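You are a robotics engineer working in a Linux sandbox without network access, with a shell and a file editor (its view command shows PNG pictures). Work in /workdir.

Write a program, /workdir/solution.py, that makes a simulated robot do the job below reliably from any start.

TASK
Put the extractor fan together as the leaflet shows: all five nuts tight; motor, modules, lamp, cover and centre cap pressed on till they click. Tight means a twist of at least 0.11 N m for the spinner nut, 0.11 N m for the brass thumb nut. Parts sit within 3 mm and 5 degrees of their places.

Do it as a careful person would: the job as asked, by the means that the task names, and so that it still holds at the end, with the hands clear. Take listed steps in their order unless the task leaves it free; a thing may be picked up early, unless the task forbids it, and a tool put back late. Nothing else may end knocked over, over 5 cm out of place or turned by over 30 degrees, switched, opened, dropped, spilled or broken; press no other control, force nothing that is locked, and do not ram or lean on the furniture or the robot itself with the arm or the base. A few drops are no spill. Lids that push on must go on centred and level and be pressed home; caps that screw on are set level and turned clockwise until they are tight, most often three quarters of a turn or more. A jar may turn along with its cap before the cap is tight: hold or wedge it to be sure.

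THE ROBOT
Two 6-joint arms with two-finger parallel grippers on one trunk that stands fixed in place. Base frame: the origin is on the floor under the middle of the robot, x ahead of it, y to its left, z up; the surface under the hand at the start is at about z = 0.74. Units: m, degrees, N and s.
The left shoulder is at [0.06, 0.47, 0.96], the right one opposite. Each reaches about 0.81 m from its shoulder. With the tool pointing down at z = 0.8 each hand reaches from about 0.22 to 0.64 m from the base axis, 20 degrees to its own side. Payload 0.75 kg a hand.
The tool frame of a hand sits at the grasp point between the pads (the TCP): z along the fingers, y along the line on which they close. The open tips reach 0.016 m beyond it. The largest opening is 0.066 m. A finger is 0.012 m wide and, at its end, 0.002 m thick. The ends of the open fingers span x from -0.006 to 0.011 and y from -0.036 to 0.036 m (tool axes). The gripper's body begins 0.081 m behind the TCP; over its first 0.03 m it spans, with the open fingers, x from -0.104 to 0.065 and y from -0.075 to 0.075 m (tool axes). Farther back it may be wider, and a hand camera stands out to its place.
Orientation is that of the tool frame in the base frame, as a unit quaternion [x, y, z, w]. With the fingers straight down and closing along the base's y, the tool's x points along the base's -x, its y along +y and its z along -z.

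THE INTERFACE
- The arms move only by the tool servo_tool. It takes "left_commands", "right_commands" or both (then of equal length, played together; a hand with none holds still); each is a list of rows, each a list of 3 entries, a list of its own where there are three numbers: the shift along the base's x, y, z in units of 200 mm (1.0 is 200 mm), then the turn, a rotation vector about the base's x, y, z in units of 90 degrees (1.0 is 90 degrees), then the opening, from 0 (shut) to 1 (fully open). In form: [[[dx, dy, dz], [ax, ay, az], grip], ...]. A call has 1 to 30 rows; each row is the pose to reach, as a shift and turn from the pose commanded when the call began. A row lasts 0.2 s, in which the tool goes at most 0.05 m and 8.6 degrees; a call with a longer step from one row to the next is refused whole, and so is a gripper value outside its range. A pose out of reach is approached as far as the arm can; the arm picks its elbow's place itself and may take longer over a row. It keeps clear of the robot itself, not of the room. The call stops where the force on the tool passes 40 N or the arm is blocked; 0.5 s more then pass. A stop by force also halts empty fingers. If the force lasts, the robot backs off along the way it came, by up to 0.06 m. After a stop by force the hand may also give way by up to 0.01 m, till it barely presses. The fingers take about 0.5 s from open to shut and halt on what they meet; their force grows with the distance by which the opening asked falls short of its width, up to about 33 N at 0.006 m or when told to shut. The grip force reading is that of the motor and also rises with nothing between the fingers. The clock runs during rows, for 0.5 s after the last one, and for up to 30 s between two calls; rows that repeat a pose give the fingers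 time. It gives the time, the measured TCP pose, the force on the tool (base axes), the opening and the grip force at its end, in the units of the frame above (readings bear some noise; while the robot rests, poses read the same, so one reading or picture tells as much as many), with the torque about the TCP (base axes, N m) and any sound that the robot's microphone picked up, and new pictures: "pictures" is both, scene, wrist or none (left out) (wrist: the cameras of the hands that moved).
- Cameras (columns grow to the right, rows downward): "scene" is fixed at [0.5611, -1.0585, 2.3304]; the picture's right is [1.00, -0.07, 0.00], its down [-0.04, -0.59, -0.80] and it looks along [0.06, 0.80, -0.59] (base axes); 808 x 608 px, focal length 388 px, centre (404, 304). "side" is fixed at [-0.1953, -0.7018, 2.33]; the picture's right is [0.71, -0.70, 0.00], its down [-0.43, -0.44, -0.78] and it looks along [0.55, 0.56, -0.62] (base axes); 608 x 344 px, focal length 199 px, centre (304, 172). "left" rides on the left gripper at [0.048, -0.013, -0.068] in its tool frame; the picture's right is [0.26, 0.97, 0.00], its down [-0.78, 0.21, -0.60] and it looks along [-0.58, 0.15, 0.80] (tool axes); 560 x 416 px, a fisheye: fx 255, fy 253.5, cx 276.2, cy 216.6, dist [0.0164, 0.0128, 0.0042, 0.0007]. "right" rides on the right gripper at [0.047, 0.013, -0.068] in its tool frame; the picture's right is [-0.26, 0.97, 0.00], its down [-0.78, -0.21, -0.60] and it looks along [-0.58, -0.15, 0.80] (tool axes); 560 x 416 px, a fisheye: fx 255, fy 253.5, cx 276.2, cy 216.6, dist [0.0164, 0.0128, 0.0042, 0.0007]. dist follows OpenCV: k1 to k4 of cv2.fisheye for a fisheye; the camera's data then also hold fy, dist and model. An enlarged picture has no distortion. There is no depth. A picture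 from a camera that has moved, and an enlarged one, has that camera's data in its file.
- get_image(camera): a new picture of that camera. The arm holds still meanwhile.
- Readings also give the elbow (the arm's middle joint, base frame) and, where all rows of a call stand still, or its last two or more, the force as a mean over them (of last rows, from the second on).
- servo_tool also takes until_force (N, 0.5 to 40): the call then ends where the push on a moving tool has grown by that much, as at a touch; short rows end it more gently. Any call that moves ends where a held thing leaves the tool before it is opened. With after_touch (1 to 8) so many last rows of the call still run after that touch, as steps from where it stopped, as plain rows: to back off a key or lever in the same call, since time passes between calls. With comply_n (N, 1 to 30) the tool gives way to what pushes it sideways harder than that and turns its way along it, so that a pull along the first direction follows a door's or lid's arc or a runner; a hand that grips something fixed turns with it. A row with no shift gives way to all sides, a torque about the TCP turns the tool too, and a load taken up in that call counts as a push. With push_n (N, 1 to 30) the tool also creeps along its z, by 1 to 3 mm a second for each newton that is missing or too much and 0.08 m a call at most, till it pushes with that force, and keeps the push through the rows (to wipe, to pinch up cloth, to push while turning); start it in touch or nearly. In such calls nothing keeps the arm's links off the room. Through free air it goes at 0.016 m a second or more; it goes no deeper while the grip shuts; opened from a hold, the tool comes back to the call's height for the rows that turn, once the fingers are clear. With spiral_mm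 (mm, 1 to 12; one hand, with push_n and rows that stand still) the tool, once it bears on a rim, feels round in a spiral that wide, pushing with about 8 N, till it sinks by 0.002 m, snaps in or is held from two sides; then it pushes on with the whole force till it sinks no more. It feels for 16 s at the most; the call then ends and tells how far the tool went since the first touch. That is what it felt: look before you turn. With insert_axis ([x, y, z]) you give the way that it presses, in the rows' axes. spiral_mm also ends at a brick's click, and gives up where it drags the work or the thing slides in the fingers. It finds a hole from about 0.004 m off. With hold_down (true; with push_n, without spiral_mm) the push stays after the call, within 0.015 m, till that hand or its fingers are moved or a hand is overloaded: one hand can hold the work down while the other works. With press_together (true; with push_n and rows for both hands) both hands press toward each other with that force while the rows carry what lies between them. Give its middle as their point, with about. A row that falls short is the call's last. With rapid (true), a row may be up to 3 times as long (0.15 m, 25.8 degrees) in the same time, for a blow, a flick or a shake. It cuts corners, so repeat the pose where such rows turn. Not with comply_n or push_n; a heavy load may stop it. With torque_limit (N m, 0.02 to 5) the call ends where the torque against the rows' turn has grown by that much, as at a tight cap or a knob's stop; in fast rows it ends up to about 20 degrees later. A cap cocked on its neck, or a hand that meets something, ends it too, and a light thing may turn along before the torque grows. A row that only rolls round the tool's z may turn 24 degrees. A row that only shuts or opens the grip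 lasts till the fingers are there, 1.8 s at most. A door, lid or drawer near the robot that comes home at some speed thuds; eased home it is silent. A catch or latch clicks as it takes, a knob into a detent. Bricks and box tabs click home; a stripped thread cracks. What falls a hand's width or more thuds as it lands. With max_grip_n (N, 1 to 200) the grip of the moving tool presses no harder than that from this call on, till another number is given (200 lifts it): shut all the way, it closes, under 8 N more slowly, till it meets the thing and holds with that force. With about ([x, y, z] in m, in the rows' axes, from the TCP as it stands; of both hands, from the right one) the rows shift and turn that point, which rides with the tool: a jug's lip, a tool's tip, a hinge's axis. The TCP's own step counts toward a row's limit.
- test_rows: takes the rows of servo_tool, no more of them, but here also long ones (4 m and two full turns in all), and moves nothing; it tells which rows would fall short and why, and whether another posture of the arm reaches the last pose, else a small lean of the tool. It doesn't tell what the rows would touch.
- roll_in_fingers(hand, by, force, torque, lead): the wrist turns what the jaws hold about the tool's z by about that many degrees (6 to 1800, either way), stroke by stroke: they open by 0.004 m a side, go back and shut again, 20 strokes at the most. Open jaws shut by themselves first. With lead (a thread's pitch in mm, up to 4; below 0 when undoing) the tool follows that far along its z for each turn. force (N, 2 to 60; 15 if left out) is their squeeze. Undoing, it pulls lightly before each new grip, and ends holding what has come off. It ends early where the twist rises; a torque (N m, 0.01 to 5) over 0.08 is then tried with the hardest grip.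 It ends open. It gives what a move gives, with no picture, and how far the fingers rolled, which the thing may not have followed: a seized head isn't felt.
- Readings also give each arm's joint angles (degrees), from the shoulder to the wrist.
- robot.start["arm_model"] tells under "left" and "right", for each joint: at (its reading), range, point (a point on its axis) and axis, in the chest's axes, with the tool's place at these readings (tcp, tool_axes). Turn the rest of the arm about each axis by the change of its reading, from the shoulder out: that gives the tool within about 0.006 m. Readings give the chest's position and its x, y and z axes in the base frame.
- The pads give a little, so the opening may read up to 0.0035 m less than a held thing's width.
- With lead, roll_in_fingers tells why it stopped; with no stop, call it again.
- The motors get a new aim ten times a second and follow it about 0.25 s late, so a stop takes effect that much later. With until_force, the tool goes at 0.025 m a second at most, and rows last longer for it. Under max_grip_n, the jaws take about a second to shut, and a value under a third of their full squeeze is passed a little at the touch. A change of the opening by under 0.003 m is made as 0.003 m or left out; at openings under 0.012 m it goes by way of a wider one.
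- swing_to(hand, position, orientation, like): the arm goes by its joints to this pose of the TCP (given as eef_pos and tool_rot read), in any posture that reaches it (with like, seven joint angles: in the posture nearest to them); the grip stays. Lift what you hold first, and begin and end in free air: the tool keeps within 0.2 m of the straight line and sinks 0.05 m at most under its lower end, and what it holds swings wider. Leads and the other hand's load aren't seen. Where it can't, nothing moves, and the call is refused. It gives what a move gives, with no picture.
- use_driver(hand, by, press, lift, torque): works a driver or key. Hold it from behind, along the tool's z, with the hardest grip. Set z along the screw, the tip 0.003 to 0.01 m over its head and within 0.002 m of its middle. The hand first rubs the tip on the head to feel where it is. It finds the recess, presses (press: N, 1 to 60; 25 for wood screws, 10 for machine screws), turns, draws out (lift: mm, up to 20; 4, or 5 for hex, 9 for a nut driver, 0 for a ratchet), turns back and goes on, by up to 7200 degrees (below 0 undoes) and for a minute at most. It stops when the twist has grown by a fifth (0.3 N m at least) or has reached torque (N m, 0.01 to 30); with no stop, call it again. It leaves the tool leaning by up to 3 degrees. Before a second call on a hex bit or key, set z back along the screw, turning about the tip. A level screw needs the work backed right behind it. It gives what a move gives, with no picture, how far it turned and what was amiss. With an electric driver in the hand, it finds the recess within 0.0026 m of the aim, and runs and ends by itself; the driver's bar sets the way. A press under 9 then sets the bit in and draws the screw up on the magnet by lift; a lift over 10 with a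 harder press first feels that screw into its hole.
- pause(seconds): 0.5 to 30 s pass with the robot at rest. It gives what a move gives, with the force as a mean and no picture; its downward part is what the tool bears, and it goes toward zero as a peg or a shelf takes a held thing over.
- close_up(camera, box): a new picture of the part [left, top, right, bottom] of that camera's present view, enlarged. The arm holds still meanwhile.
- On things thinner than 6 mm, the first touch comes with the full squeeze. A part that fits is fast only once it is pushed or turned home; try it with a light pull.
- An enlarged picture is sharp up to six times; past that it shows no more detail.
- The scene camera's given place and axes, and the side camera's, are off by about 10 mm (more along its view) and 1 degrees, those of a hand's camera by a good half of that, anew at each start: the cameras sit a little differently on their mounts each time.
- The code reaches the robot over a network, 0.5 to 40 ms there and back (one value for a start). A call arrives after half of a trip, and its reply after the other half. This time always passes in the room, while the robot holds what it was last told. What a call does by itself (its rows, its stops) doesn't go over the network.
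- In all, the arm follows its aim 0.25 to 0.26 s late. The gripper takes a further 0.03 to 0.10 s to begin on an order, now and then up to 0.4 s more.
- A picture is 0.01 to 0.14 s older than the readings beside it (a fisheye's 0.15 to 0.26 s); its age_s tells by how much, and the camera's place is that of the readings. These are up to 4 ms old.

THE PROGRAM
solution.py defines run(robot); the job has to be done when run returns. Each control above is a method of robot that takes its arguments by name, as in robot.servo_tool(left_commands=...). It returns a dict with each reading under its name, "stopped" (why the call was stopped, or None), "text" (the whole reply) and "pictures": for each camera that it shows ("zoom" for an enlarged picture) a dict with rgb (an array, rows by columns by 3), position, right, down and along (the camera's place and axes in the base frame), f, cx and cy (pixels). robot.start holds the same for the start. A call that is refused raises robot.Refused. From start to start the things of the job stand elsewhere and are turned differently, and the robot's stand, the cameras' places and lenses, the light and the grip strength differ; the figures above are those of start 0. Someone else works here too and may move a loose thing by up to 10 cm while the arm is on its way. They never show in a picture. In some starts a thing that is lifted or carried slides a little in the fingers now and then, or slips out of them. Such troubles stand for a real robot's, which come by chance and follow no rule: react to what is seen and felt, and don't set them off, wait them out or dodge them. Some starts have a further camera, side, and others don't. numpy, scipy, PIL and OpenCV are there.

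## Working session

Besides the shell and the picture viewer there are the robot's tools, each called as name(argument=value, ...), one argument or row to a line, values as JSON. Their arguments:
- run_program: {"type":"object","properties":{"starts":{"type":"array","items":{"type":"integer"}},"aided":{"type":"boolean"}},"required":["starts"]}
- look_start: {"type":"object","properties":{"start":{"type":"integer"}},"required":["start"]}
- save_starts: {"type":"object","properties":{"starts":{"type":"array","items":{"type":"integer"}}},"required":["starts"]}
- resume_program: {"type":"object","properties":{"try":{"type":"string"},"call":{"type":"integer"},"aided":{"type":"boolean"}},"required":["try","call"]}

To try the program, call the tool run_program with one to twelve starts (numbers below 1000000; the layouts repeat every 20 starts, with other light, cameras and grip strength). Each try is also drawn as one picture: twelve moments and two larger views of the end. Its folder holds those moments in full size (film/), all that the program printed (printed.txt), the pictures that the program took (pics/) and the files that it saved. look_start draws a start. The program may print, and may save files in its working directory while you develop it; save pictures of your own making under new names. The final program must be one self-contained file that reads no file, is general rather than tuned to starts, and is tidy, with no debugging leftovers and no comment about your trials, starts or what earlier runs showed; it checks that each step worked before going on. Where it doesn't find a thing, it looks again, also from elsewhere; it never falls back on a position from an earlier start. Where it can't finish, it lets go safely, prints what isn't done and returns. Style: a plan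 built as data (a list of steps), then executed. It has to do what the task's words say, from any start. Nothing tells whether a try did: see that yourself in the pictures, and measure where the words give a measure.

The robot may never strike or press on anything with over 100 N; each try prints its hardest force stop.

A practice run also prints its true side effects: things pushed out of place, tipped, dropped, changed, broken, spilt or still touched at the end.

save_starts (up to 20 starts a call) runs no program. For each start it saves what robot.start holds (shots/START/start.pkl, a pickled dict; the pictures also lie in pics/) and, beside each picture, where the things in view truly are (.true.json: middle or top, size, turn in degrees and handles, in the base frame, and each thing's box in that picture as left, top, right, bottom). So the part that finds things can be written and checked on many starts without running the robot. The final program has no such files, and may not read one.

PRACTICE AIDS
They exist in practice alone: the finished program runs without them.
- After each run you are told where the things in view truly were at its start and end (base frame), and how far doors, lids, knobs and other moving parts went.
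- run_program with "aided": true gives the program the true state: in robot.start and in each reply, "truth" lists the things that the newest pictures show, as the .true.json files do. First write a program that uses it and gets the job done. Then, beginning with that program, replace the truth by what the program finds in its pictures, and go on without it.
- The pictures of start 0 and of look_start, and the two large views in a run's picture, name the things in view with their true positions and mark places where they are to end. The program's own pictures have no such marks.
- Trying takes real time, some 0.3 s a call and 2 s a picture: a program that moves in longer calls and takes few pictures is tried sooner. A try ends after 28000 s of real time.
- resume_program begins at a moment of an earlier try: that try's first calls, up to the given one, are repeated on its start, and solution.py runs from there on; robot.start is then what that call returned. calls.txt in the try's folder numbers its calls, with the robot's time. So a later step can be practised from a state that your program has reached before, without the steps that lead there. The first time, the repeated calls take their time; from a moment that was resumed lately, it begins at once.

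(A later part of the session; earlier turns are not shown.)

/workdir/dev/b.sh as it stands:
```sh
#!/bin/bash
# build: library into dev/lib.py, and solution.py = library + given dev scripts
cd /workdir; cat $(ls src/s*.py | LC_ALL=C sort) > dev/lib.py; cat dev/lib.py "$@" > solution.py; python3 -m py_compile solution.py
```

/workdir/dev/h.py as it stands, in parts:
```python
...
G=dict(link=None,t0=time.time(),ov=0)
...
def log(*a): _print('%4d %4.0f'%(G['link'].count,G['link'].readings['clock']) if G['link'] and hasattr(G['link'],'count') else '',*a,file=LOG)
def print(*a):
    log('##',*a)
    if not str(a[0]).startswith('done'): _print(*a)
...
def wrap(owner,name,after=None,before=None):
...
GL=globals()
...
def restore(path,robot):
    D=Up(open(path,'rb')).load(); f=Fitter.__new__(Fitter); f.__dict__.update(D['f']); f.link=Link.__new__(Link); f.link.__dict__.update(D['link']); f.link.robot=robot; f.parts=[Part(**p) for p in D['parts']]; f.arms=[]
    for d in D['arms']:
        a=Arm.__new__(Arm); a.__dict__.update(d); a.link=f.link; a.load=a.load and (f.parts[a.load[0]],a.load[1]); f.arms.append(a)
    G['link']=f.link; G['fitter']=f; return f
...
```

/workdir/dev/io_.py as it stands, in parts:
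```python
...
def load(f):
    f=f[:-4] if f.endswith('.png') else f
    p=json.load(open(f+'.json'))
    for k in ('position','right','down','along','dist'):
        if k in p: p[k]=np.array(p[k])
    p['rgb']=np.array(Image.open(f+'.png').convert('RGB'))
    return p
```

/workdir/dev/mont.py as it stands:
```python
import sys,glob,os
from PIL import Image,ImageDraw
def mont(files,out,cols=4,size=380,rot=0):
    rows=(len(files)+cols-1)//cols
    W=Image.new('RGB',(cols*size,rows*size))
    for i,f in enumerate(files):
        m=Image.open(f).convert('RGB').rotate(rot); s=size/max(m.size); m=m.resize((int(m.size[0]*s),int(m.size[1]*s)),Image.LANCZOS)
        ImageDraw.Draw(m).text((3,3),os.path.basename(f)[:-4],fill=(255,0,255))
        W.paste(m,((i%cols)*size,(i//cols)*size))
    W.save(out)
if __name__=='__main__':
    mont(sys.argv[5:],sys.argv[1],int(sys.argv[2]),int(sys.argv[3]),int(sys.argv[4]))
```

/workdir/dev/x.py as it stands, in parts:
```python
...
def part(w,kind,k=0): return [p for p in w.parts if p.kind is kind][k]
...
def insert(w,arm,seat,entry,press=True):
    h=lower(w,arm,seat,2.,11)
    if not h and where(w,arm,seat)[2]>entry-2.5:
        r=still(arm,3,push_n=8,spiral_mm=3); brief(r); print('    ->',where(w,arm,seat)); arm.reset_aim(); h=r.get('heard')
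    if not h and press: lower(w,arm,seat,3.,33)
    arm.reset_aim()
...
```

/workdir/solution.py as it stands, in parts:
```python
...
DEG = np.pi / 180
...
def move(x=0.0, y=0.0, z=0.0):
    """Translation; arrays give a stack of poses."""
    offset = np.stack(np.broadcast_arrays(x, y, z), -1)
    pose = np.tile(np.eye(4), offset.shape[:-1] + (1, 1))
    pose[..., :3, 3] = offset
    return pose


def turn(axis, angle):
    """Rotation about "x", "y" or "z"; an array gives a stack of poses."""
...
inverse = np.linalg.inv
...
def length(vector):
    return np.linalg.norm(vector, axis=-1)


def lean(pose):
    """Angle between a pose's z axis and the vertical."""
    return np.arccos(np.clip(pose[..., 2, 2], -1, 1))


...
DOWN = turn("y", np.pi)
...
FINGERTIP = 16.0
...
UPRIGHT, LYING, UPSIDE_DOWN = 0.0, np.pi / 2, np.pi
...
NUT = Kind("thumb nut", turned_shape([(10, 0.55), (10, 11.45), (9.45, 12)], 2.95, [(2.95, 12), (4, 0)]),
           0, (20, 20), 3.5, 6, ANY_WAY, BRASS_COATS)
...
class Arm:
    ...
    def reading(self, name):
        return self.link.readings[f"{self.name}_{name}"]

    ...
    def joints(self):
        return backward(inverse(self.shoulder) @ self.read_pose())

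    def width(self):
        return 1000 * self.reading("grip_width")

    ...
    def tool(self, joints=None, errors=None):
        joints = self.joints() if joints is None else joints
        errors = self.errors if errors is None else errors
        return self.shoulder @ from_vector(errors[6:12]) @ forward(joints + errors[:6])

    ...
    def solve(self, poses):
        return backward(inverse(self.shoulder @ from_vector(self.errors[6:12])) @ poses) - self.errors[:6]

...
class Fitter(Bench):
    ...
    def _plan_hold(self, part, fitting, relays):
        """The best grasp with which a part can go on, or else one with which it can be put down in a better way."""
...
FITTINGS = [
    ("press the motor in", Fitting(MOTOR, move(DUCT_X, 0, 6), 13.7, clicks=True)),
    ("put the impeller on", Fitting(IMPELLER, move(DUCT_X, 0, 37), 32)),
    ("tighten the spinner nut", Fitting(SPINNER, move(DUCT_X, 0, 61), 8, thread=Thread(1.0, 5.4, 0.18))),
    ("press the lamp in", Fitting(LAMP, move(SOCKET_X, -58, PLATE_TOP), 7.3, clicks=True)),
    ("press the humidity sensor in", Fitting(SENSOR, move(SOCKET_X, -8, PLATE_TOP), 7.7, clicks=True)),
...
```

```bash
cd /workdir; cut -c1-200 runs/046_start1/log.txt | awk '/== 6 /{p=1} p' | head -330
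```

```text
  73  134 == 6 bring the housing within reach (real 155 s, cpu 28)
  76  144   housing 0.69 [ 0.1 -0.3 -0. ] [-0. -0. -0.]
  79  148    settle True [-0.6 -0.  -0.2] F 3.3 n 2
  80  149   grab miss [-0.4  0.2  0.1] w 3.7
  86  162   housing 0.67 [ 0.2 -1.2 -0. ] [-0.  -0.   7.6]
  86  162   dragged right [ 435.5 -115.4  740. ] L0 h31 -> [330.5 -10.4 740. ] L0 h-89 got [334.  -14.2 740. ] L0 h-81 hold [21.6 -0.  63. ] pitch 0
  86  162 ## done: bring the housing within reach
  86  162 == 7 press the motor in (real 189 s, cpu 30)
  86  162   hold left pitch 0 lean 0 w 40.0  0.1s
  89  171   loose motor 0.21 (other way 0.13) [310.9 208.2 745.2] L0 h0 moved [ 1.4 -0.3  2.9]
  91  174   scores motor 0.39
  93  177   scores motor 0.39
  95  180   scores motor 0.47
  97  183   scores motor 0.47
  99  186   scores motor 0.47
 101  188   scores motor 0.47
 103  192   scores motor 0.47
 105  196   scores motor 0.47
 107  200   scores motor 0.47
 107  200   part motor [306.1 209.9 742.4] L0 h0
 107  200   hold left pitch 0 lean 0 w 40.0  0.1s
 109  204   loose motor 0.42 (other way 0.12) [307.5 208.9 749. ] L0 h0 moved [ 1.4 -1.1  6.6]
 109  204   hold left pitch 0 lean 0 w 40.0  0.1s
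 113  208    settle False [ 1.4 -0.5  0.7] F 5.5 n 3
 114  210   grab miss [ 1.3 -0.4  0.7] w 38.7
 116  214   housing 0.48 [ 0.4 -0.9 -0.2] [-0.  -0.   0.1]
 116  214   held 0.46 [-1.3 -0.1 30.5] L0.4 slid [ 0.1 -0.1  0.1] [ 0.2 -0.3 -0. ] w 38.7
 119  217    settle True [-0.2 -0.  -2.4] F 3.3 n 2
 127  225    descend [ 0.5 -0.3  4.3] F 4.8/9.1 n 8
 129  227    descend [ 0.3  0.2 -1.4] F 10.0/9.1 n 2
 129  227   inserted [-0.3 -0.3  1.4] L0 h0
 133  230    > servo_tool snap 
 133  230   press True F 24.8 moved [ 0.6 -0.1 -1.2]
 135  233 ## done: press the motor in
 135  233 == 8 put the impeller on (real 303 s, cpu 39)
 135  233   hold left pitch 0 lean 0 w 34.0  0.1s
 137  237   loose impeller 0.59 (other way 0.00) [481.3 180.8 747.2] L0 h57 moved [-0.7 -0.3 -0.2]
 137  237   hold left pitch 0 lean 0 w 34.0  0.1s
 141  241    settle False [ 1.7 -1.3  1.6] F 3.7 n 3
 142  243   grab miss [ 0.9 -0.9  1.7] w 31.5
 144  247   housing 0.58 [0.4 0.4 0.2] [ 0.   0.  -0.1]
 144  247   held 0.57 [-1.2 -0.1 28.6] L0.7 slid [-0.7  0.  -0.1] [0.7 0.  0.4] w 31.5
 151  253    settle True [ 0.1 -0.3 -0.7] F 2.7 n 6
 155  257    descend [ 0.4  0.1 -3.5] F 5.7/5.6 n 4
 155  257    descend [  0.4   0.1 -27.5] F 5.7/5.6 n 0
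 155  257   inserted [-0.4  0.2 27.5] L1 h-0
 155  257 ## impeller: the impeller did not go in; trying again
 158  260   housing 0.57 [-0.5 -0.6 -0.1] [-0.   0.   0.1]
 158  260   held 0.55 [-1.2 -0.1 28.7] L1.0 slid [-0.   0.   0.1] [ 0.2 -0.1  0.1] w 31.5
 163  265    settle False [ 0.4 -1.7  0.8] F 3.5 n 4
 171  272    descend [ 0.1 -0.7  7.4] F 2.5/10.1 n 8
 177  278    descend [-0.1  0.   1. ] F 11.0/10.1 n 6
 177  278   inserted [ 0.  -0.1 -1. ] L1 h0
 180  280   housing 0.52 [ 0.3 -0.  -0.1] [-0.  -0.  -0.1]
 180  280   seated 0.58 [ 0.2  0.1 -0.9] L0 h0
 180  280 ## done: put the impeller on
 180  280 == 9 tighten the spinner nut (real 375 s, cpu 40)
 180  280   hold left pitch 0 lean 0 w 24.0  0.1s
 182  284   loose spinner nut 0.56 (other way 0.49) [407.3 377.3 748.3] L0 h0 moved [-1.   0.4  0.7]
 182  284   hold left pitch 0 lean 0 w 24.0  0.1s
 190  292    settle True [-1.1  0.3 -0.1] F 2.5 n 7
 191  294   grab miss [-0.7  0.1  0.1] w 22.9
 193  298   housing 0.54 [-0.2  0.3  0. ] [0.  0.  0.1]
 193  298   held 0.46 [ 0.3  0.3 18.6] L0.5 slid [-0.1  0.2 -0.8] [-0.5  0.1 -0. ] w 22.9
 198  303    settle True [ 0.3  0.5 -0.8] F 4.2 n 4
 202  307    descend [ 0.5  0.5 -5.7] F 12.8/9.7 n 4
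 203  324    spiral ['the left tool went since the first touch: [-0.0013, 0.0065, -0.002]']
 204  324   inserted [2.3 4.4 4. ] L2 h2
 207  330    roll False 159 [-1.1  1.7  0.5] F 5.6 w 22.0
 212  340    roll False 159 [ 8.5  6.9 11.8] F 10.3 w 21.8
 217  353    roll False 160 [ 5.9  4.  12.3] F 17.2 w 20.0
 222  363    roll False 159 [4.5 2.2 4.5] F 9.0 w 22.7
 227  375    roll False 159 [4.7 1.4 3.5] F 12.2 w 22.2
 232  388    roll False 160 [4.  1.4 2. ] F 12.9 w 22.7
 237  398    roll False 159 [4.5 2.5 1.2] F 8.4 w 22.2
 242  409    > servo_tool  stopped in row 15 (left hand): the torque grew by the amount asked; the commanded pose is now the measured one
 243  410    roll True 136 [4.6 0.5 0.3] F 0.6 w 22.9
 248  419    > servo_tool  stopped in row 6 (left hand): the torque grew by the amount asked; the commanded pose is now the measured one
 249  420    roll True -137 [5.  4.2 1.3] F 0.1 w 22.7
 252  422   housing 0.56 [6.8 3.  0.1] [-0.   0.  -0.9]
 252  422   seated 0.59 [-0.1 -0.  -0.4] L1 h-0
 252  422 ## done: tighten the spinner nut
 252  422 == 10 press the lamp in (real 597 s, cpu 42)
 252  422   hold right pitch 0 lean 0 w 14.0  0.1s
 255  430   loose lamp 0.62 (other way 0.20) [ 492.6 -361.4  749.2] L1 h0 moved [-0.8 -0.8  2. ]
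 255  430   hold right pitch 0 lean 0 w 14.0  0.1s
 260  436    settle True [ 0.5  0.5 -0. ] F 2.8 n 4
 261  437   grab miss [ 0.5  0.4 -0. ] w 12.5
 263  441   housing 0.69 [-1.1  1.1  0. ] [0. 0. 0.]
 263  441   held 0.70 [-1.1  0.1 27.4] L1.0 slid [-0.4 -0.   0.4] [-0.5 -0.9  0. ] w 12.5
 269  447    settle True [ 0.6  0.3 -0.4] F 2.7 n 5
 275  452    descend [-0.8 -1.  -0.8] F 10.6/8.3 n 6
 275  452   inserted [ 1.2 -0.3  0.8] L0 h0
 277  454    > servo_tool snap 
 277  454   press True F 21.7 moved [-0.4 -0.3 -1.2]
 279  457 ## done: press the lamp in
 279  457 == 11 press the humidity sensor in (real 632 s, cpu 43)
 279  457   hold right pitch 0 lean 0 w 22.0  0.0s
 281  460   loose humidity sensor 0.69 (other way 0.63) [ 484.6 -447.5  748.4] L1 h32 moved [-0.6 -0.5  1.1]
 281  460   hold right pitch 0 lean 0 w 22.0  0.0s
 285  465    settle True [ 0.2 -0.1 -0.9] F 4.7 n 3
 286  466   grab miss [-1.6 -0.6 -0.7] w 20.9
 288  470   housing 0.65 [-0.1  0.1 -0. ] [ 0.   0.  -0.1]
 288  470   held 0.70 [ 0.   0.2 29.8] L0.5 slid [-1.6  0.1  0.2] [-0.5  0.  -0. ] w 20.9
 292  474    settle True [-0.1  0.3 -1.9] F 3.9 n 3
 297  479    descend [-0.6 -0.5 -6.1] F 13.7/10.2 n 5
 298  481    > servo_tool  stopped in row 3 (right hand): it sank and bears again, or is held from two sides; the commanded pose is now the measured one
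 298  481    spiral ['the right tool went since the first touch: [-0.0001, 0.0003, -0.0053]', 'stopped in row 3 (right hand): it sank and bears again, or is held from two sides; the commanded pose is 
 299  482   inserted [ 0.8 -0.7  0.3] L0 h0
 306  488    > servo_tool snap 
 306  488   press True F 27.8 moved [ 3.2  1.7 -1.5]
 308  490 ## done: press the humidity sensor in
 308  490 == 12 press the timer in (real 671 s, cpu 43)
 308  490   hold right pitch 0 lean 0 w 34.0  0.0s
 310  494   loose timer 0.68 (other way 0.61) [ 381.3 -505.1  748.9] L1 h7 moved [-0.1  0.2  0.7]
 310  494   hold right pitch 0 lean 0 w 34.0  0.0s
 315  500    settle True [-1.2 -0.  -0.8] F 3.1 n 4
 316  502   grab miss [-0.8 -0.2 -1. ] w 33.0
 318  506   housing 0.62 [-2.  1. -0.] [-0.  -0.   1.8]
 318  506   held 0.71 [ 0.7  0.3 30.2] L0.6 slid [-0.2  0.2  0.2] [-0.6  0.1  0.4] w 33.0
 323  511    settle True [ 0.7  0.2 -1.4] F 2.7 n 4
 327  515    descend [ 0.6  0.3 -5.3] F 11.1/8.8 n 4
 328  521    > servo_tool snap stopped in row 3 (right hand): it sank and bears again, or is held from two sides; the commanded pose is now the measured one
 328  521    spiral ['the right tool went since the first touch: [-0.0001, -0.0002, -0.0056]', 'heard: snap', 'stopped in row 3 (right hand): it sank and bears again, or is held from two sides; the co
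 329  522   inserted [-0.7  1.2 -0.3] L1 h0
 331  525 ## done: press the timer in
 331  525 == 13 press the cover on (real 714 s, cpu 45)
 331  525   hold right pitch 0 lean 0 w 42.0  0.0s
 333  528   loose terminal cover 0.77 (other way 0.00) [ 556.6 -407.9  749.8] L2 h19 moved [-0.2 -0.1  0.8]
 333  528   hold right pitch 0 lean 2 w 42.0  0.0s
 338  534    settle True [ 0.4 -0.1 -1. ] F 4.9 n 4
 339  535   grab miss [ 0.3 -0.1 -0.7] w 41.4
 341  539   housing 0.63 [ 0.6 -0.4  0. ] [-0.  -0.  -0.5]
 341  539   held 0.72 [ 0.  -0.9 37.6] L2.2 slid [-0.  -0.2  0.9] [ 2.1 -0.3  0.1] w 41.4
 345  544    settle True [-0.5 -0.3 -2.5] F 2.7 n 3
 352  550    descend [-0.2  0.  -1.3] F 11.7/9.6 n 7
 352  550   inserted [-0.  -0.2  1.3] L0 h-0
 355  553    > servo_tool snap 
 355  553   press True F 22.5 moved [ 0.6  0.3 -1.2]
 357  556 ## done: press the cover on
 357  556 == 14 put the grille on (real 747 s, cpu 45)
 357  556   hold left pitch 0 lean 0 w 42.0  0.0s
 360  564   loose grille 0.69 (other way 0.00) [564.2 337.5 748.8] L0 h87 moved [ 0.  -0.6  0.2]
 360  564   hold left pitch 0 lean 0 w 42.0  0.0s
 363  568    settle True [-0.5 -0.5  0.7] F 3.2 n 2
 364  569   grab miss [-0.4 -0.5  0.6] w 40.9
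 366  574   housing 0.55 [ 1.2 -1.1 -0. ] [0.  0.  0.1]
 366  574   held 0.61 [ 0.3  0.3 24.3] L1.3 slid [-0.1  0.  -0.1] [-1.2 -0.4  0. ] w 40.9
 376  583    settle False [-1.1  1.7 -2. ] F 3.9 n 9
 376  583    descend [ -1.1   1.7 -10.5] F 3.9/2.1 n 0
 377  587    > servo_tool  stopped in row 3 (left hand): it sank and bears again, or is held from two sides; the commanded pose is now the measured one
 377  587    spiral ['the left tool went since the first touch: [-0.0007, 0.0005, -0.0144]', 'stopped in row 3 (left hand): it sank and bears again, or is held from two sides; the commanded pose is no
 379  588    descend [-0.7  0.1 -0. ] F 2.6/2.1 n 1
 379  588   inserted [ 0.7 -0.2  0. ] L1 h0
 382  591   housing 0.54 [ 1.3 -0.   0.1] [-0.  -0.   0.1]
 382  591   seated 0.66 [0.9 0.2 0.9] L0 h0
 382  591 ## done: put the grille on
 382  591 == 15 tighten thumb nut 1 (real 783 s, cpu 47)
 382  591   hold left pitch 0 lean 0 w 20.0  0.1s
 384  594   loose thumb nut 0.53 (other way 0.45) [328.1 144.3 749. ] L0 h0 moved [ 0.3 -0.4  1.2]
 384  594   hold left pitch 0 lean 0 w 20.0  0.1s
 388  598    settle True [-0.3  0.2 -0.3] F 4.2 n 3
 389  600   grab miss [0.2 0.4 0.2] w 18.5
 391  604   housing 0.52 [-0.9  1.1 -0. ] [0.  0.1 0.5]
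 391  604   held 0.67 [-0.1  0.1 20.1] L0.6 slid [0.3 0.  0.8] [-0.6  0.   0. ] w 18.5
 394  608    settle True [ 0.5  0.3 -1.7] F 4.7 n 2
 399  612    descend [ 0.4 -0.4 -4. ] F 13.8/12.0 n 5
 399  612   inserted [0.3 0.5 4. ] L1 h0
 402  619    roll False 159 [0.5 0.3 3.2] F 11.6 w 18.0
 407  631    roll False 159 [ 0.7 -0.6  0.7] F 6.4 w 18.0
 412  643    roll False 160 [-0.2 -1.4 -0.3] F 10.1 w 18.3
 417  654    roll False 159 [-0.4 -1.5 -0.5] F 9.9 w 18.3
 422  666    roll False 160 [-0.  -1.4 -1.1] F 10.4 w 18.3
 427  678    roll False 159 [ 0.3 -2.3 -1.6] F 10.8 w 18.3
 432  688    > servo_tool  stopped in row 14 (left hand): the torque grew by the amount asked; the commanded pose is now the measured one
 433  689    roll True 80 [ 1.9 -2.3 -2.4] F 5.7 w 18.3
 438  700    > servo_tool  stopped in row 16 (left hand): the torque grew by the amount asked; the commanded pose is now the measured one
 439  701    roll True -89 [ 4.5 -7.8 -3.7] F 4.6 w 17.2
 442  703   housing 0.41 [ 2.6  0.1 -0.1] [ 0.  -0.   0.4]
 442  703   seated 0.64 [-0.3 -0.9 -0.6] L0 h-0
 442  703 ## done: tighten thumb nut 1
 442  703 == 16 tighten thumb nut 2 (real 996 s, cpu 50)
 442  703   hold left pitch 52 lean 21 w 20.0 relay [350.7 160.  748.8] L0 h90 0.8s
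 444  709   loose thumb nut 0.56 (other way 0.24) [570.5 124.  744.1] L32 h18 moved [-0.3  0.  -0.5]
 444  709   hold left pitch 52 lean 20 w 20.0 relay [350.7 160.  748.8] L0 h90 0.7s
 449  716    settle True [ 0.4  0.1 -0.6] F 3.5 n 4
 450  717   grab miss [ 0.3  0.1 -0.7] w 18.9
 456  728    descend [-0.5  1.4  0.4] F 13.6/11.5 n 4
 458  730   hold left pitch 0 lean 0 w 20.0  0.1s
 460  735   loose thumb nut 0.54 (other way 0.48) [353.3 159.1 748.7] L0 h90 moved [ 2.   0.7 -0. ]
 460  735   hold left pitch 0 lean 0 w 20.0  0.1s
 465  741    settle True [ 0.3  0.4 -0.4] F 3.4 n 4
 466  742   grab miss [ 0.1  0.4 -0.2] w 18.0
 468  745   housing 0.54 [-0.3 -0.3 -0. ] [-0.   0.  -0.1]
 468  745   held 0.64 [-0.9  0.1 20.1] L0.4 slid [-0.5  0.1  0.4] [-0.4 -0.1 -0. ] w 18.0
 471  748    settle True [-0.6  0.2 -2.3] F 4.9 n 2
 478  754    descend [-0.8 -0.7 -4.3] F 13.5/10.8 n 7
 478  754   inserted [0.9 0.5 4.3] L0 h0
 481  760    roll False 159 [1.1 2.2 4. ] F 3.2 w 18.0
 486  772    roll False 159 [0.4 1.4 0.8] F 6.8 w 18.3
 491  785    roll False 159 [0.2 1.2 1. ] F 7.3 w 18.3
 496  795    roll False 160 [-0.   0.7  1. ] F 10.5 w 18.3
 501  806    roll False 159 [0.2 1.  0.6] F 9.8 w 18.3
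 506  817    roll False 159 [ 0.2  1.  -0. ] F 8.8 w 18.3
 511  828    > servo_tool  stopped in row 14 (left hand): the torque grew by the amount asked; the commanded pose is now the measured one
 512  829    roll True 99 [ 0.1  1.4 -0.1] F -0.5 w 18.0
 517  837    > servo_tool  stopped in row 8 (left hand): the torque grew by the amount asked; the commanded pose is now the measured one
 518  838    roll True -129 [ 4.7 -0.4 -1.1] F 0.3 w 17.8
 521  840   housing 0.51 [ 0.2  0.6 -0. ] [ 0.  -0.  -0.3]
 521  840   seated 0.58 [-0.1  0.1 -0. ] L1 h-0
 521  840 ## done: tighten thumb nut 2
 521  840 == 17 tighten thumb nut 3 (real 1185 s, cpu 54)
 521  840   hold right pitch 0 lean 0 w 20.0  0.1s
 524  848   loose thumb nut 0.65 (other way 0.43) [ 478.9 -522.7  748.9] L0 h-0 moved [-0.4  0.3  1.7]
 524  848   hold right pitch 0 lean 0 w 20.0  0.1s
 527  852    settle True [-0.  -0.3 -1. ] F 5.1 n 2
 528  853   grab miss [-0.5 -0.1 -0.7] w 18.5
 530  860   housing 0.59 [-0.7  1.3  0.1] [-0.  0. -1.]
 530  860   held 0.73 [ 0.   0.  20.6] L0.1 slid [-0.3  0.   0.3] [-0.1  0.1 -0. ] w 18.5
 537  866    settle False [-0.4 -0.6  0.9] F 3.7 n 6
 540  869    descend [ 0.4 -0.2 -4.3] F 6.6/5.2 n 3
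 540  869   inserted [0.5 0.1 4.3] L0 h0
 543  876    roll False 159 [-2.2 -0.3  3.7] F 10.1 w 18.0
 548  888    roll False 160 [-1.6 -0.5  3.4] F 8.2 w 18.0
 553  899    roll False 160 [-4.7  1.   4.5] F 13.8 w 18.0
 558  910    roll False 160 [-2.3  1.1  4.5] F 9.1 w 18.0
 563  923    roll False 159 [-2.6  1.   3.4] F 11.1 w 18.0
 568  934    roll False 160 [-2.   1.2  0.8] F 9.0 w 18.0
 573  945    > servo_tool  stopped in row 13 (right hand): the torque grew by the amount asked; the commanded pose is now the measured one
 574  946    roll True 94 [-1.5  0.4  0.6] F 0.0 w 18.0
 579  954    > servo_tool  stopped in row 5 (right hand): the torque grew by the amount asked; the commanded pose is now the measured one
 580  955    roll True -143 [-4.6  4.9 -0.5] F 0.9 w 17.6
 583  958   housing 0.60 [-1.7  0.2 -0. ] [ 0.   0.  -0.7]
 583  958   seated 0.77 [-0.1 -0.1  0.1] L0 h-0
 583  958 ## done: tighten thumb nut 3
 583  958 == 18 tighten thumb nut 4 (real 1388 s, cpu 55)
 583  958   hold right pitch 0 lean 0 w 20.0  0.1s
 585  963   loose thumb nut 0.68 (other way 0.52) [ 307.2 -476.1  749.4] L0 h0 moved [1.2 0.3 3.3]
 585  963   hold right pitch 0 lean 0 w 20.0  0.1s
 588  967    settle True [-0.4  0.1 -1.2] F 6.4 n 2
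 589  968   grab miss [-0.4  0.1 -1.1] w 18.0
 591  973   housing 0.59 [-0.3 -0.4 -0. ] [ 0.  -0.   0.4]
 591  973   held 0.70 [-0.6  0.2 21.2] L0.4 slid [-0.2  0.1  0.6] [-0.4 -0.1 -0. ] w 18.0
 596  978    settle False [1.  1.4 0.5] F 0.9 n 4
 600  982    descend [ 0.3 -0.1 -4.8] F 7.9/5.1 n 4
 600  982   inserted [0.  0.3 4.8] L0 h0
 603  987    roll False 159 [-1.6  1.7  5.5] F 7.0 w 18.0
 608  998    roll False 159 [0.5 1.5 0.7] F 9.6 w 18.3
 613 1007    roll False 159 [2.2 2.2 1.1] F 8.4 w 18.3
 618 1018    roll False 159 [3.  2.9 1.6] F 7.7 w 18.3
 623 1030    roll False 160 [2.7 3.3 1.7] F 11.8 w 18.3
 628 1043    roll False 159 [2.2 3.  2.9] F 10.9 w 18.7
 633 1056    roll False 160 [1.  3.3 3.7] F 15.4 w 18.3
 638 1065    > servo_tool  stopped in row 8 (right hand): the torque grew by the amount asked; the commanded pose is now the measured one
 639 1066    roll True -2 [-2.5  4.9  2.9] F -0.6 w 18.3
 644 1073    > servo_tool  stopped in row 6 (right hand): the torque grew by the amount asked; the commanded pose is now the measured one
 645 1074    roll True -137 [-1.4  4.2  2.3] F 0.7 w 18.0
 648 1076   housing 0.61 [0.1 2.8 0. ] [-0.   0.   1.1]
 648 1076   seated 0.69 [-0.3 -0.   0. ] L0 h-0
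 648 1076 ## done: tighten thumb nut 4
 648 1076 == 19 press the centre cap on (real 1617 s, cpu 57)
 648 1076   hold right pitch 0 lean 0 w 42.0  0.1s
 650 1079   loose centre cap 0.77 (other way 0.27) [ 388.2 -316.   749.2] L0 h-0 moved [ 0.2 -0.5  1.8]
 650 1079   hold right pitch 0 lean 0 w 42.0  0.1s
 654 1084    settle True [ 0.2 -0.6 -1.1] F 4.3 n 3
 655 1086   grab miss [ 0.4 -0.4 -0.9] w 40.0
 657 1090   housing 0.61 [0.6 0.7 0. ] [-0.   0.   0.1]
 657 1090   held 0.76 [ 0.1  0.  23.7] L0.3 slid [-0.4  0.1 -0.3] [0.2 0.1 0. ] w 40.0
 665 1098    settle True [-0.5 -0.1 -2. ] F 1.1 n 7
 672 1104    descend [-0.7 -0.4 -1.5] F 6.5/5.8 n 7
 672 1104   inserted [ 0.8 -0.2  1.5] L0 h0
 674 1106    > servo_tool snap 
 674 1106   press True F 15.3 moved [-0.3 -0.3 -1. ]
 676 1108 ## done: press the centre cap on
 677 1113 END real 1667
```

View /workdir/runs/046_start1/film.png

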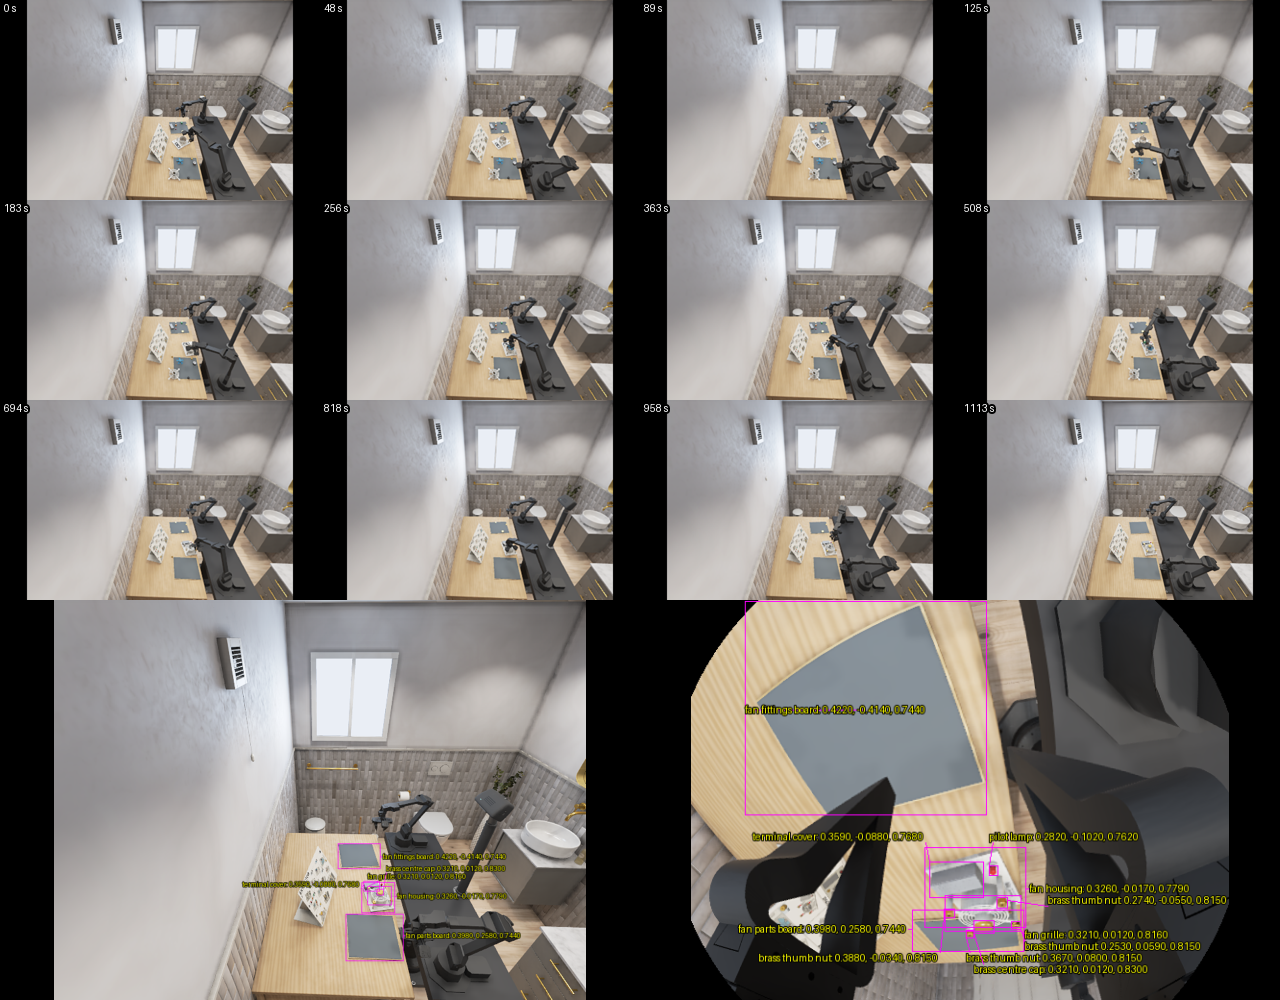

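```bash
cd /workdir; cut -c1-170 runs/046_start0/log.txt | awk '/== 15 /{p=1} p' | head -60; grep -n "loose\|held\|seated\|inserted\|roll\|dragged" runs/046_start0/log.txt | head -52 | cut -c1-130 | cut -d: -f2; grep -l roll_in dev/*.py; grep -c . runs/046_start0/calls.txt; grep -m3 -n -i "out of reach" -r runs/046_start0/calls.txt | cut -c1-400
```

```text
 349  562 == 15 tighten thumb nut 1 (real 756 s, cpu 48)
 349  562   hold left pitch 0 lean 0 w 20.0  0.1s
 351  566   loose thumb nut 0.69 (other way 0.49) [346.4 286.6 748.8] L0 h0 moved [-0.5 -0.7  1.6]
 351  566   hold left pitch 0 lean 0 w 20.0  0.1s
 354  570    settle True [ 1.  -0.3 -0.9] F 4.0 n 2
 355  571   grab miss [ 1.5  0.5 -0.9] w 18.6
 357  575   housing 0.56 [0.2 1.4 0.1] [-0.   0.   0.6]
 357  575   held 0.73 [ 0.6  0.  20.5] L0.1 slid [0.6 0.  0.1] [-0.1  0.  -0. ] w 18.6
 360  578    settle True [ 0.  -0.5 -2.2] F 4.3 n 2
 367  584    descend [ 0.1  0.6 -4.6] F 13.3/11.1 n 7
 367  584   inserted [ 0.  -0.6  4.6] L0 h0
 370  590    roll False 160 [1.  0.9 4.1] F 11.6 w 18.1
 375  601    roll False 159 [1.4 1.1 1.6] F 12.1 w 18.1
 380  611    roll False 159 [ 0.7 -0.1 -0.4] F 11.8 w 18.1
 385  623    roll False 160 [ 0.5 -0.1 -1.9] F 9.9 w 18.1
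 390  635    roll False 159 [ 0.9  0.  -1.6] F 13.8 w 18.1
 395  647    roll False 160 [ 1.2 -0.1 -1.7] F 7.5 w 18.1
 400  659    > servo_tool  stopped in row 14 (left hand): the torque grew by the amount asked; the commanded pose is now the measured one
 401  659    roll True 108 [ 2.2 -0.5 -3.9] F 0.6 w 18.1
 406  667    > servo_tool  stopped in row 4 (left hand): the torque grew by the amount asked; the commanded pose is now the measured one
 407  668    roll True -146 [-0.1 -0.1 -5.1] F 3.2 w 18.9
 410  670   housing 0.55 [ 1.1 -0.3 -0. ] [-0.   0.  -0.2]
 410  670   seated 0.70 [-0.8 -0.1 -0.4] L0 h0
 410  670 ## done: tighten thumb nut 1
 410  670 == 16 tighten thumb nut 2 (real 971 s, cpu 50)
 410  670   hold left pitch 52 lean 38 w 20.0 relay [335.2 220.  748.8] L0 h120 0.5s
 412  674   loose thumb nut 0.54 (other way 0.46) [459.9 170.2 749.5] L92 h-7 moved [ 0.4  1.9 -0.5]
 412  674   hold left pitch 90 lean 0 w 20.0 relay [301.2 140.  750. ] L90 h-90 1.2s
 414  678   loose thumb nut 0.59 (other way 0.53) [459.8 169.6 749.7] L90 h-7 moved [-0.1 -0.6  0.4]
 414  678   hold left pitch 90 lean 0 w 20.0 relay [301.2 140.  750. ] L90 h-90 1.7s
 418  684    settle True [ 0.5 -0.5 -0.1] F 4.0 n 3
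 419  686   grab miss [ 0.6 -0.5  0.1] w 18.6
 425  696    descend [ 0.3 -0.5 -0.2] F 12.5/9.7 n 4
 427  698   hold left pitch 44 lean 46 w 20.0 relay [375.2 240.  748.8] L0 h120 0.7s
 429  702 ## thumb nut: the left hand stopped: out of reach; trying again
 431  705   hold left pitch 44 lean 46 w 20.0 relay [355.2 240.  748.8] L0 h120 0.8s
 433  707 ## thumb nut: the left hand stopped: out of reach; trying again
 435  710   hold left pitch 44 lean 46 w 20.0 relay [355.2 240.  748.8] L0 h120 0.9s
 437  712 ## thumb nut: the left hand stopped: out of reach; trying again
 439  715   hold left pitch 44 lean 46 w 20.0 relay [355.2 240.  748.8] L0 h120 0.9s
 441  718 ## thumb nut: the left hand stopped: out of reach; trying again
 443  720   hold left pitch 44 lean 46 w 20.0 relay [355.2 240.  748.8] L0 h120 0.9s
 445  723 ## thumb nut: the left hand stopped: out of reach; trying again
 447  725   hold left pitch 44 lean 46 w 20.0 relay [355.2 240.  748.8] L0 h120 0.7s
 449  728 ## thumb nut: the left hand stopped: out of reach; trying again
 451  730   hold left pitch 44 lean 46 w 20.0 relay [355.2 240.  748.8] L0 h120 0.8s
 453  732 ## thumb nut: the left hand stopped: out of reach; trying again
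 455  735   hold left pitch 44 lean 46 w 20.0 relay [355.2 240.  748.8] L0 h120 0.9s
 457  738 ## thumb nut: the left hand stopped: out of reach; trying again
 459  740 ## tighten thumb nut 2: the thumb nut could not be fitted
 459  740 == 16 tighten thumb nut 2 (real 1031 s, cpu 61)
 459  740   hold left pitch 44 lean 46 w 20.0 relay [355.2 240.  748.8] L0 h120 0.9s
 461  743 ## thumb nut: the left hand stopped: out of reach; trying again
 463  745   hold left pitch 44 lean 46 w 20.0 relay [355.2 240.  748.8] L0 h120 0.9s
 465  748 ## thumb nut: the left hand stopped: out of reach; trying again
 467  751   hold left pitch 44 lean 46 w 20.0 relay [355.2 240.  748.8] L0 h120 0.9s
 469  753 ## thumb nut: the left hand stopped: out of reach; trying again
 471  756   hold left pitch 44 lean 46 w 20.0 relay [355.2 240.  748.8] L0 h120 0.8s
 473  758 ## thumb nut: the left hand stopped: out of reach; trying again
 475  761   hold left pitch 44 lean 46 w 20.0 relay [355.2 240.  748.8] L0 h120 0.8s
  96  186   dragged right [432.  -30.7 740. ] L0 h-3 -> [327.  -15.7 740. ] L0 h-93 got [331.5 -18.4 740.1] L0 h-90 hold [ -4.2
  99  193   loose motor 0.52 (other way 0.18) [312.4 212.6 749.2] L0 h-0 moved [-5.7  4.1 12.7]
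 101  196   loose motor 0.61 (other way 0.16) [312.6 213.3 749.2] L0 h0 moved [ 0.2  0.6 -0. ]
 109  207   held 0.57 [-0.2 -0.2 31.4] L0.6 slid [ 0.1 -0.1  0.3] [ 0.6 -0.2 -0. ] w 39.2
 125  222   inserted [ 1.1 -0.6  1.2] L0 h-0
 133  233   loose impeller 0.68 (other way 0.00) [344.  440.1 747.7] L0 h19 moved [ 0.3  0.  -0.8]
 140  244   held 0.57 [ 0.4 -0.1 31.6] L0.5 slid [0.1 0.  0.5] [ 0.4 -0.3 -0.2] w 31.3
 159  262   inserted [ 0.4  0.2 -0.9] L1 h0
 162  264   seated 0.66 [ 0.2  0.  -0.2] L0 h0
 164  268   loose spinner nut 0.59 (other way 0.55) [524.3 184.5 749. ] L1 h-0 moved [-1.6  1.8  1.7]
 170  281   held 0.55 [ 0.1  0.1 18.1] L0.8 slid [-1.4  0.1 -0.3] [-0.2 -0.8  0. ] w 23.0
 182  308   inserted [-0.2  0.9  3.8] L2 h-1
 185  316    roll False 160 [3.4 3.1 0.8] F 3.0 w 23.0
 190  328    roll False 160 [ 2.7  2.5 12.7] F 14.0 w 20.0
 195  338    roll False 159 [2.8 2.2 8.1] F 8.0 w 22.1
 200  349    roll False 160 [2.6 2.1 5.9] F 10.5 w 22.1
 205  360    roll False 159 [2.1 1.  3.7] F 12.2 w 22.4
 210  372    roll False 160 [2.5 1.3 3.4] F 8.3 w 22.1
 216  384    roll True 145 [2.  0.1 0.3] F -0.7 w 22.4
 222  394    roll True -135 [3.5 2.3 0.8] F 0.1 w 22.1
 225  397   seated 0.68 [-0.1  0.   0.9] L0 h0
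 228  404   loose lamp 0.64 (other way 0.09) [ 516.8 -370.8  749.4] L1 h0 moved [-0.   1.4  1.6]
 234  414   held 0.72 [-0.1 -0.2 28.1] L0.5 slid [ 0.1 -0.2  0.5] [-0.1 -0.5  0. ] w 12.7
 246  425   inserted [ 0.5 -0.   1. ] L0 h-0
 252  433   loose humidity sensor 0.69 (other way 0.63) [ 310.5 -424.4  749.3] L0 h70 moved [1.2 1.8 1.5]
 259  444   held 0.71 [-1.5  0.  30. ] L9.9 slid [-0.2 -0.1  1. ] [-0.5  0.1  0.1] w 20.8
 270  454   inserted [ 0.3 -0.1  0.4] L0 h-0
 276  462   loose timer 0.72 (other way 0.65) [ 389.6 -195.7  749.1] L1 h-2 moved [-0.3 -1.1  0.9]
 285  475   held 0.71 [ 0.4  0.  28.6] L0.2 slid [ 0.5 -0.   0.7] [-0.2 -0.   0.1] w 32.7
 296  491    > servo_tool snap stopped in row 3 (right hand)
 296  491    spiral ['the right tool went since the first touch
 297  492   inserted [-0.1 -0.3 -0.4] L0 h-0
 301  499   loose terminal cover 0.73 (other way 0.00) [ 368.7 -354.3  750.1] L0 h80 moved [-0.1 -0.2  0.1]
 309  509   held 0.71 [-0.9  0.2 37.2] L0.4 slid [-0.3  0.1  0.9] [-0.3 -0.3 -0.2] w 41.3
 320  527    > servo_tool snap stopped in row 3 (right hand)
 320  527    spiral ['the right tool went since the first touch
 321  528   inserted [ 0.1  0.4 -0. ] L2 h-0
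 326  538   loose grille 0.76 (other way 0.00) [478.5 332.8 748.9] L0 h87 moved [ 0.1 -0.5 -0. ]
 333  548   held 0.65 [-0.1  0.1 25.5] L0.2 slid [-0.4  0.1 -0.2] [-0.1 -0.1 -0. ] w 40.8
 346  560   inserted [-0.  -0.8  0.3] L0 h0
 349  562   seated 0.71 [ 0.1 -0.7  0.9] L0 h0
 351  566   loose thumb nut 0.69 (other way 0.49) [346.4 286.6 748.8] L0 h0 moved [-0.5 -0.7  1.6]
 357  575   held 0.73 [ 0.6  0.  20.5] L0.1 slid [0.6 0.  0.1] [-0.1  0.  -0. ] w 18.6
 367  584   inserted [ 0.  -0.6  4.6] L0 h0
 370  590    roll False 160 [1.  0.9 4.1] F 11.6 w 18.1
 375  601    roll False 159 [1.4 1.1 1.6] F 12.1 w 18.1
 380  611    roll False 159 [ 0.7 -0.1 -0.4] F 11.8 w 18.1
 385  623    roll False 160 [ 0.5 -0.1 -1.9] F 9.9 w 18.1
 390  635    roll False 159 [ 0.9  0.  -1.6] F 13.8 w 18.1
 395  647    roll False 160 [ 1.2 -0.1 -1.7] F 7.5 w 18.1
 401  659    roll True 108 [ 2.2 -0.5 -3.9] F 0.6 w 18.1
 407  668    roll True -146 [-0.1 -0.1 -5.1] F 3.2 w 18.9
dev/x.py
492
```

```bash
cd /workdir; rm -f pics/a.png; python3 dev/mont.py pics/a.png 4 380 0 runs/046_start1/ov_00{89,}*.jpg runs/046_start1/ov_01{09,16}*.jpg runs/046_start1/ov_0{182,193,384,442}*.jpg; ls runs/046_start1 | head -5
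```

```text
calls.txt
film
film.png
log.txt
ov_0089_loose.jpg
```

View /workdir/pics/a.png

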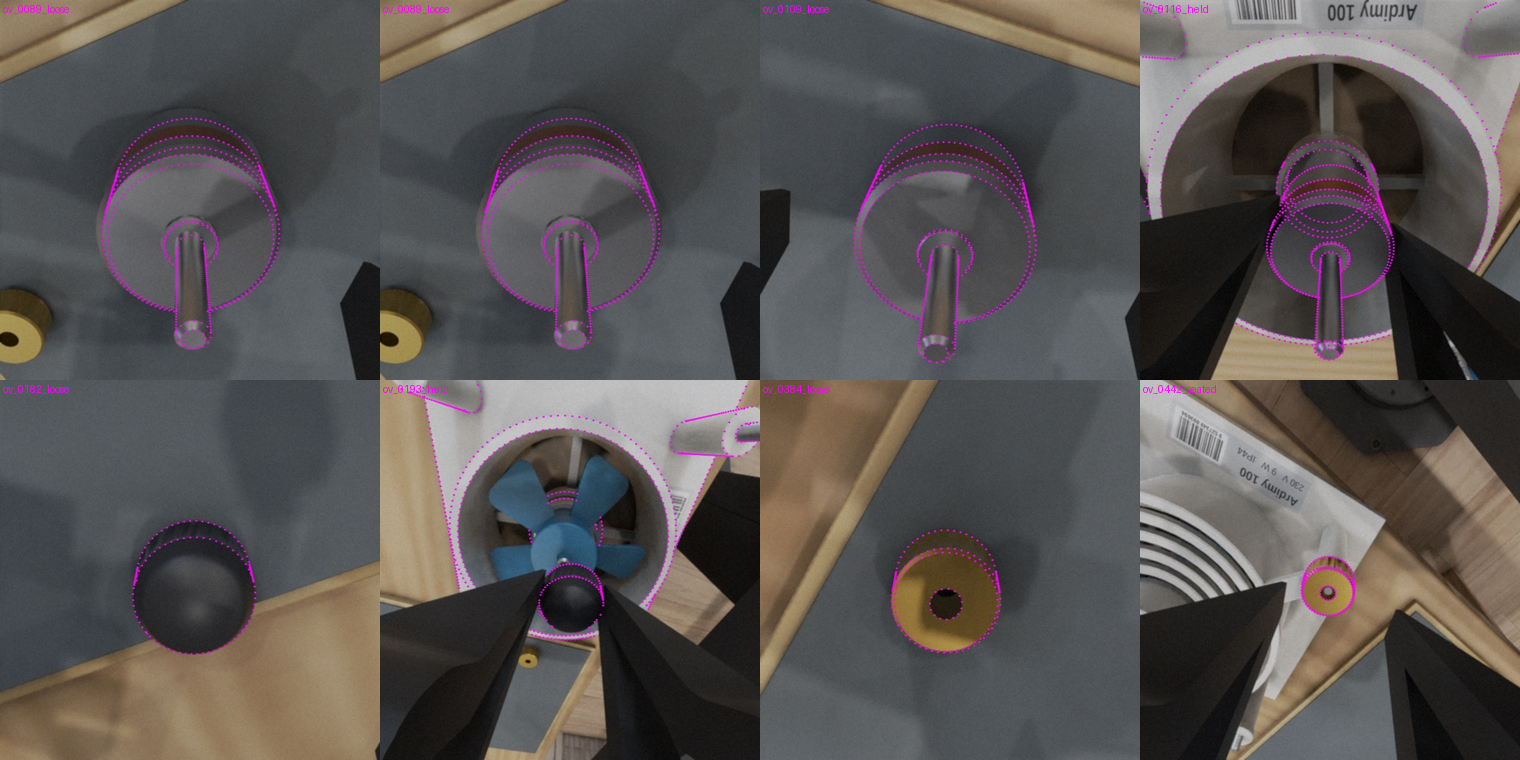

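```bash
cd /workdir; sed -n 426,431p runs/046_start0/calls.txt | cut -c1-300; grep -n "roll_in" dev/x.py | cut -c1-300; cat >> dev/h.py <<'E'
def _det(r,c,s,name,**k):
    if 'out of reach' in r.get('text',''): log('   TEXT',[l for l in r['text'].split('\n') if 'reach' in l or 'joint' in l])
    if GL.get('DETAIL') and G.get('fitting') and getattr(G['fitting'],'thread',None):
        f=G['fitting']
        for arm in G['fitter'].arms:
            P=inverse(G['fitter'].housing@f.seat); T=move(z=FINGERTIP+f.kind.tips); p=(P@arm.tool()@T)[:3,3]
            if length(p)<40: log('      .',name[:5],p,'aim',(P@arm.tool(arm.aim-arm.sag)@T)[:3,3],'L%.1f'%(lean(DOWN@arm.tool())/DEG),'roll %.0f'%(arm.joints()[5]/DEG),'w %.1f'%arm.width(),'F',np.array(arm.reading('wrist_force')),'M %.2f'%arm.reading('moment')[2],'sag',arm.sag/DEG)
wrap(Link,'call',_det)
E
cat > dev/r.py <<'E'

RESUME=('046_start0',16,17)
E
cat > dev/d3.py <<'E'
import sys; sys.path.insert(0,'/workdir')
import os; os.chdir('/tmp')
from solution import *
import solution as S
f=restore('/workdir/runs/046_start0/state16.pkl',None)
arm=f.arms[0]; part=[p for p in f.parts if p.kind is NUT and lean(p.pose)>1][0]
part.pose=move(301.2,140,750)@turn('z',-90*DEG)@turn('x',LYING)@move(z=-6)
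for k in range(4):
    part.pose=move(301.2,140,750)@turn('z',k*90*DEG)@turn('x',LYING)@move(z=-6)
    h=f._plan_hold(part,FITTINGS[9][1],1); S._print(h.tool[:3,2],arm.solve(h.tool)/DEG,arm.solve(h.tool@move(z=-38))/DEG,(h.tool@move(z=-238))[:3,3])
E
dev/b.sh dev/r.py dev/h.py; python3 dev/d3.py; python3 -c "
import pickle;s=pickle.load(open('shots/0/start.pkl','rb'));m=s['arm_model']['left'];print(m['range'],m['at'])"
```

```text
426 696.4 s servo_tool
427 697.9 s servo_tool
428 701.8 s servo_tool
429 702.5 s swing_to
430 703.4 s servo_tool
431 704.9 s servo_tool
91:    r=w.link.call('roll_in_fingers',hand=arm.name,**k); brief(r); arm.lose_aim(); arm.grip=arm.width(); return r
[ 0.  0. -1.] [-53.6  31.6 106.    1.8  40.7 -54.6] [-53.6  26.6 105.5   1.7  46.3 -54.6] [ 303.7  139.8 1001. ]
[ 0. -0. -1.] [-53.6  31.6 106.1   1.8  40.7 -54.6] [-53.6  26.5 105.5   1.7  46.3 -54.6] [ 303.7  140.  1001. ]
[ 0.  -0.6 -0.8] [-39.1  28.4 129.  -95.2  26.6 -38.9] [-35.6  21.3 132.7 -85.7  28.  -46.2] [301.2 297.7 947.8]
[ 0.7 -0.  -0.7] [ -74.8   34.6  121.4   82.2   43.1 -146.3] [ -79.3   29.3  123.6   75.6   45.7 -142.8] [122.4 140.  926.2]
[[-175.0, 175.0], [-104.0, 70.0], [0.0, 0.0], [2.0, 178.0], [-175.0, 175.0], [-105.0, 126.0], [-175.0, 175.0]] [61.63, 25.4, 0.0, 53.33, -0.02, 102.16, 61.51]
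```

resume_program(
  try="046_start0",
  call=410,
)

```text
start 0: the program ran to its end; ended at 1664 s after 498 calls; force stops 0; side effects: none; picture: runs/047_start0/film.png
truly, at the start (base frame, m): fan housing middle [0.442, -0.027, 0.779], turned -2.0 degrees; impeller middle [0.349, 0.444, 0.761], turned 164.0 degrees; fan grille middle [0.486, 0.338, 0.761], turned 177.0 degrees; fan motor middle [0.321, 0.216, 0.78], turned -125.0 degrees; spinner nut middle [0.534, 0.189, 0.758], turned 126.0 degrees; timer module middle [0.4, -0.192, 0.764], turned 178.0 degrees; humidity sensor middle [0.322, -0.421, 0.764], turned -19.0 degrees; pilot lamp middle [0.528, -0.367, 0.761], turned 161.0 degrees; terminal cover middle [0.381, -0.351, 0.767], turned -99.0 degrees; brass thumb nut middle [0.354, 0.291, 0.755], turned 48.0 degrees; brass thumb nut middle [0.468, 0.169, 0.75], turned 173.0 degrees; brass thumb nut middle [0.531, -0.23, 0.755], turned 30.0 degrees; brass thumb nut middle [0.577, -0.34, 0.755], turned -90.0 degrees; brass centre cap middle [0.303, -0.175, 0.752], turned 33.0 degrees; fan fittings board middle [0.433, -0.327, 0.744], turned -93.0 degrees; fan parts board middle [0.435, 0.319, 0.744], turned -93.0 degrees
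truly, at the end (base frame, m): fan housing middle [0.383, -0.018, 0.779], turned -114.0 degrees; impeller middle [0.395, 0.011, 0.789], turned 89.0 degrees; fan grille middle [0.395, 0.01, 0.816], turned 157.0 degrees; fan motor middle [0.395, 0.01, 0.778], turned -166.0 degrees; spinner nut middle [0.395, 0.01, 0.81], turned -91.0 degrees; timer module middle [0.391, -0.104, 0.765], turned -114.0 degrees; humidity sensor middle [0.345, -0.084, 0.765], turned -23.0 degrees; pilot lamp middle [0.299, -0.064, 0.762], turned -178.0 degrees; terminal cover middle [0.371, -0.095, 0.768], turned -114.0 degrees; brass thumb nut middle [0.365, 0.086, 0.815], turned -27.0 degrees; brass thumb nut middle [0.472, 0.039, 0.815], turned -139.0 degrees; brass thumb nut middle [0.531, -0.23, 0.755], turned 30.0 degrees; brass thumb nut middle [0.577, -0.34, 0.755], turned -90.0 degrees; brass centre cap middle [0.303, -0.175, 0.752], turned 33.0 degrees; fan fittings board middle [0.433, -0.327, 0.744], turned -93.0 degrees; fan parts board middle [0.435, 0.319, 0.744], turned -93.0 degrees
thumb nut: the thumb nut did not get tight; trying again
thumb nut: the thumb nut was not there to be gripped again; trying again
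thumb nut: the thumb nut did not get tight; trying again
thumb nut: the thumb nut was not there to be gripped again; trying again
thumb nut: the thumb nut did not get tight; trying again
thumb nut: the thumb nut was not there to be gripped again; trying again
thumb nut: the thumb nut was not there to be gripped again; trying again
thumb nut: the left hand has no free way; trying again
tighten thumb nut 2: the thumb nut could not be fitted
thumb nut: the left hand has no free way; trying again
thumb nut: the left hand has no free way; trying again
thumb nut: the left hand has no free way; trying again
thumb nut: the left hand has no free way; trying again
thumb nut: the left hand has no free way; trying again
thumb nut: the left hand has no free way; trying again
thumb nut: the left hand has no free way; trying again
thumb nut: the thumb nut did not get tight; trying again
tighten thumb nut 2: the thumb nut could not be fitted
not done: tighten thumb nut 2
END 1663.9
```

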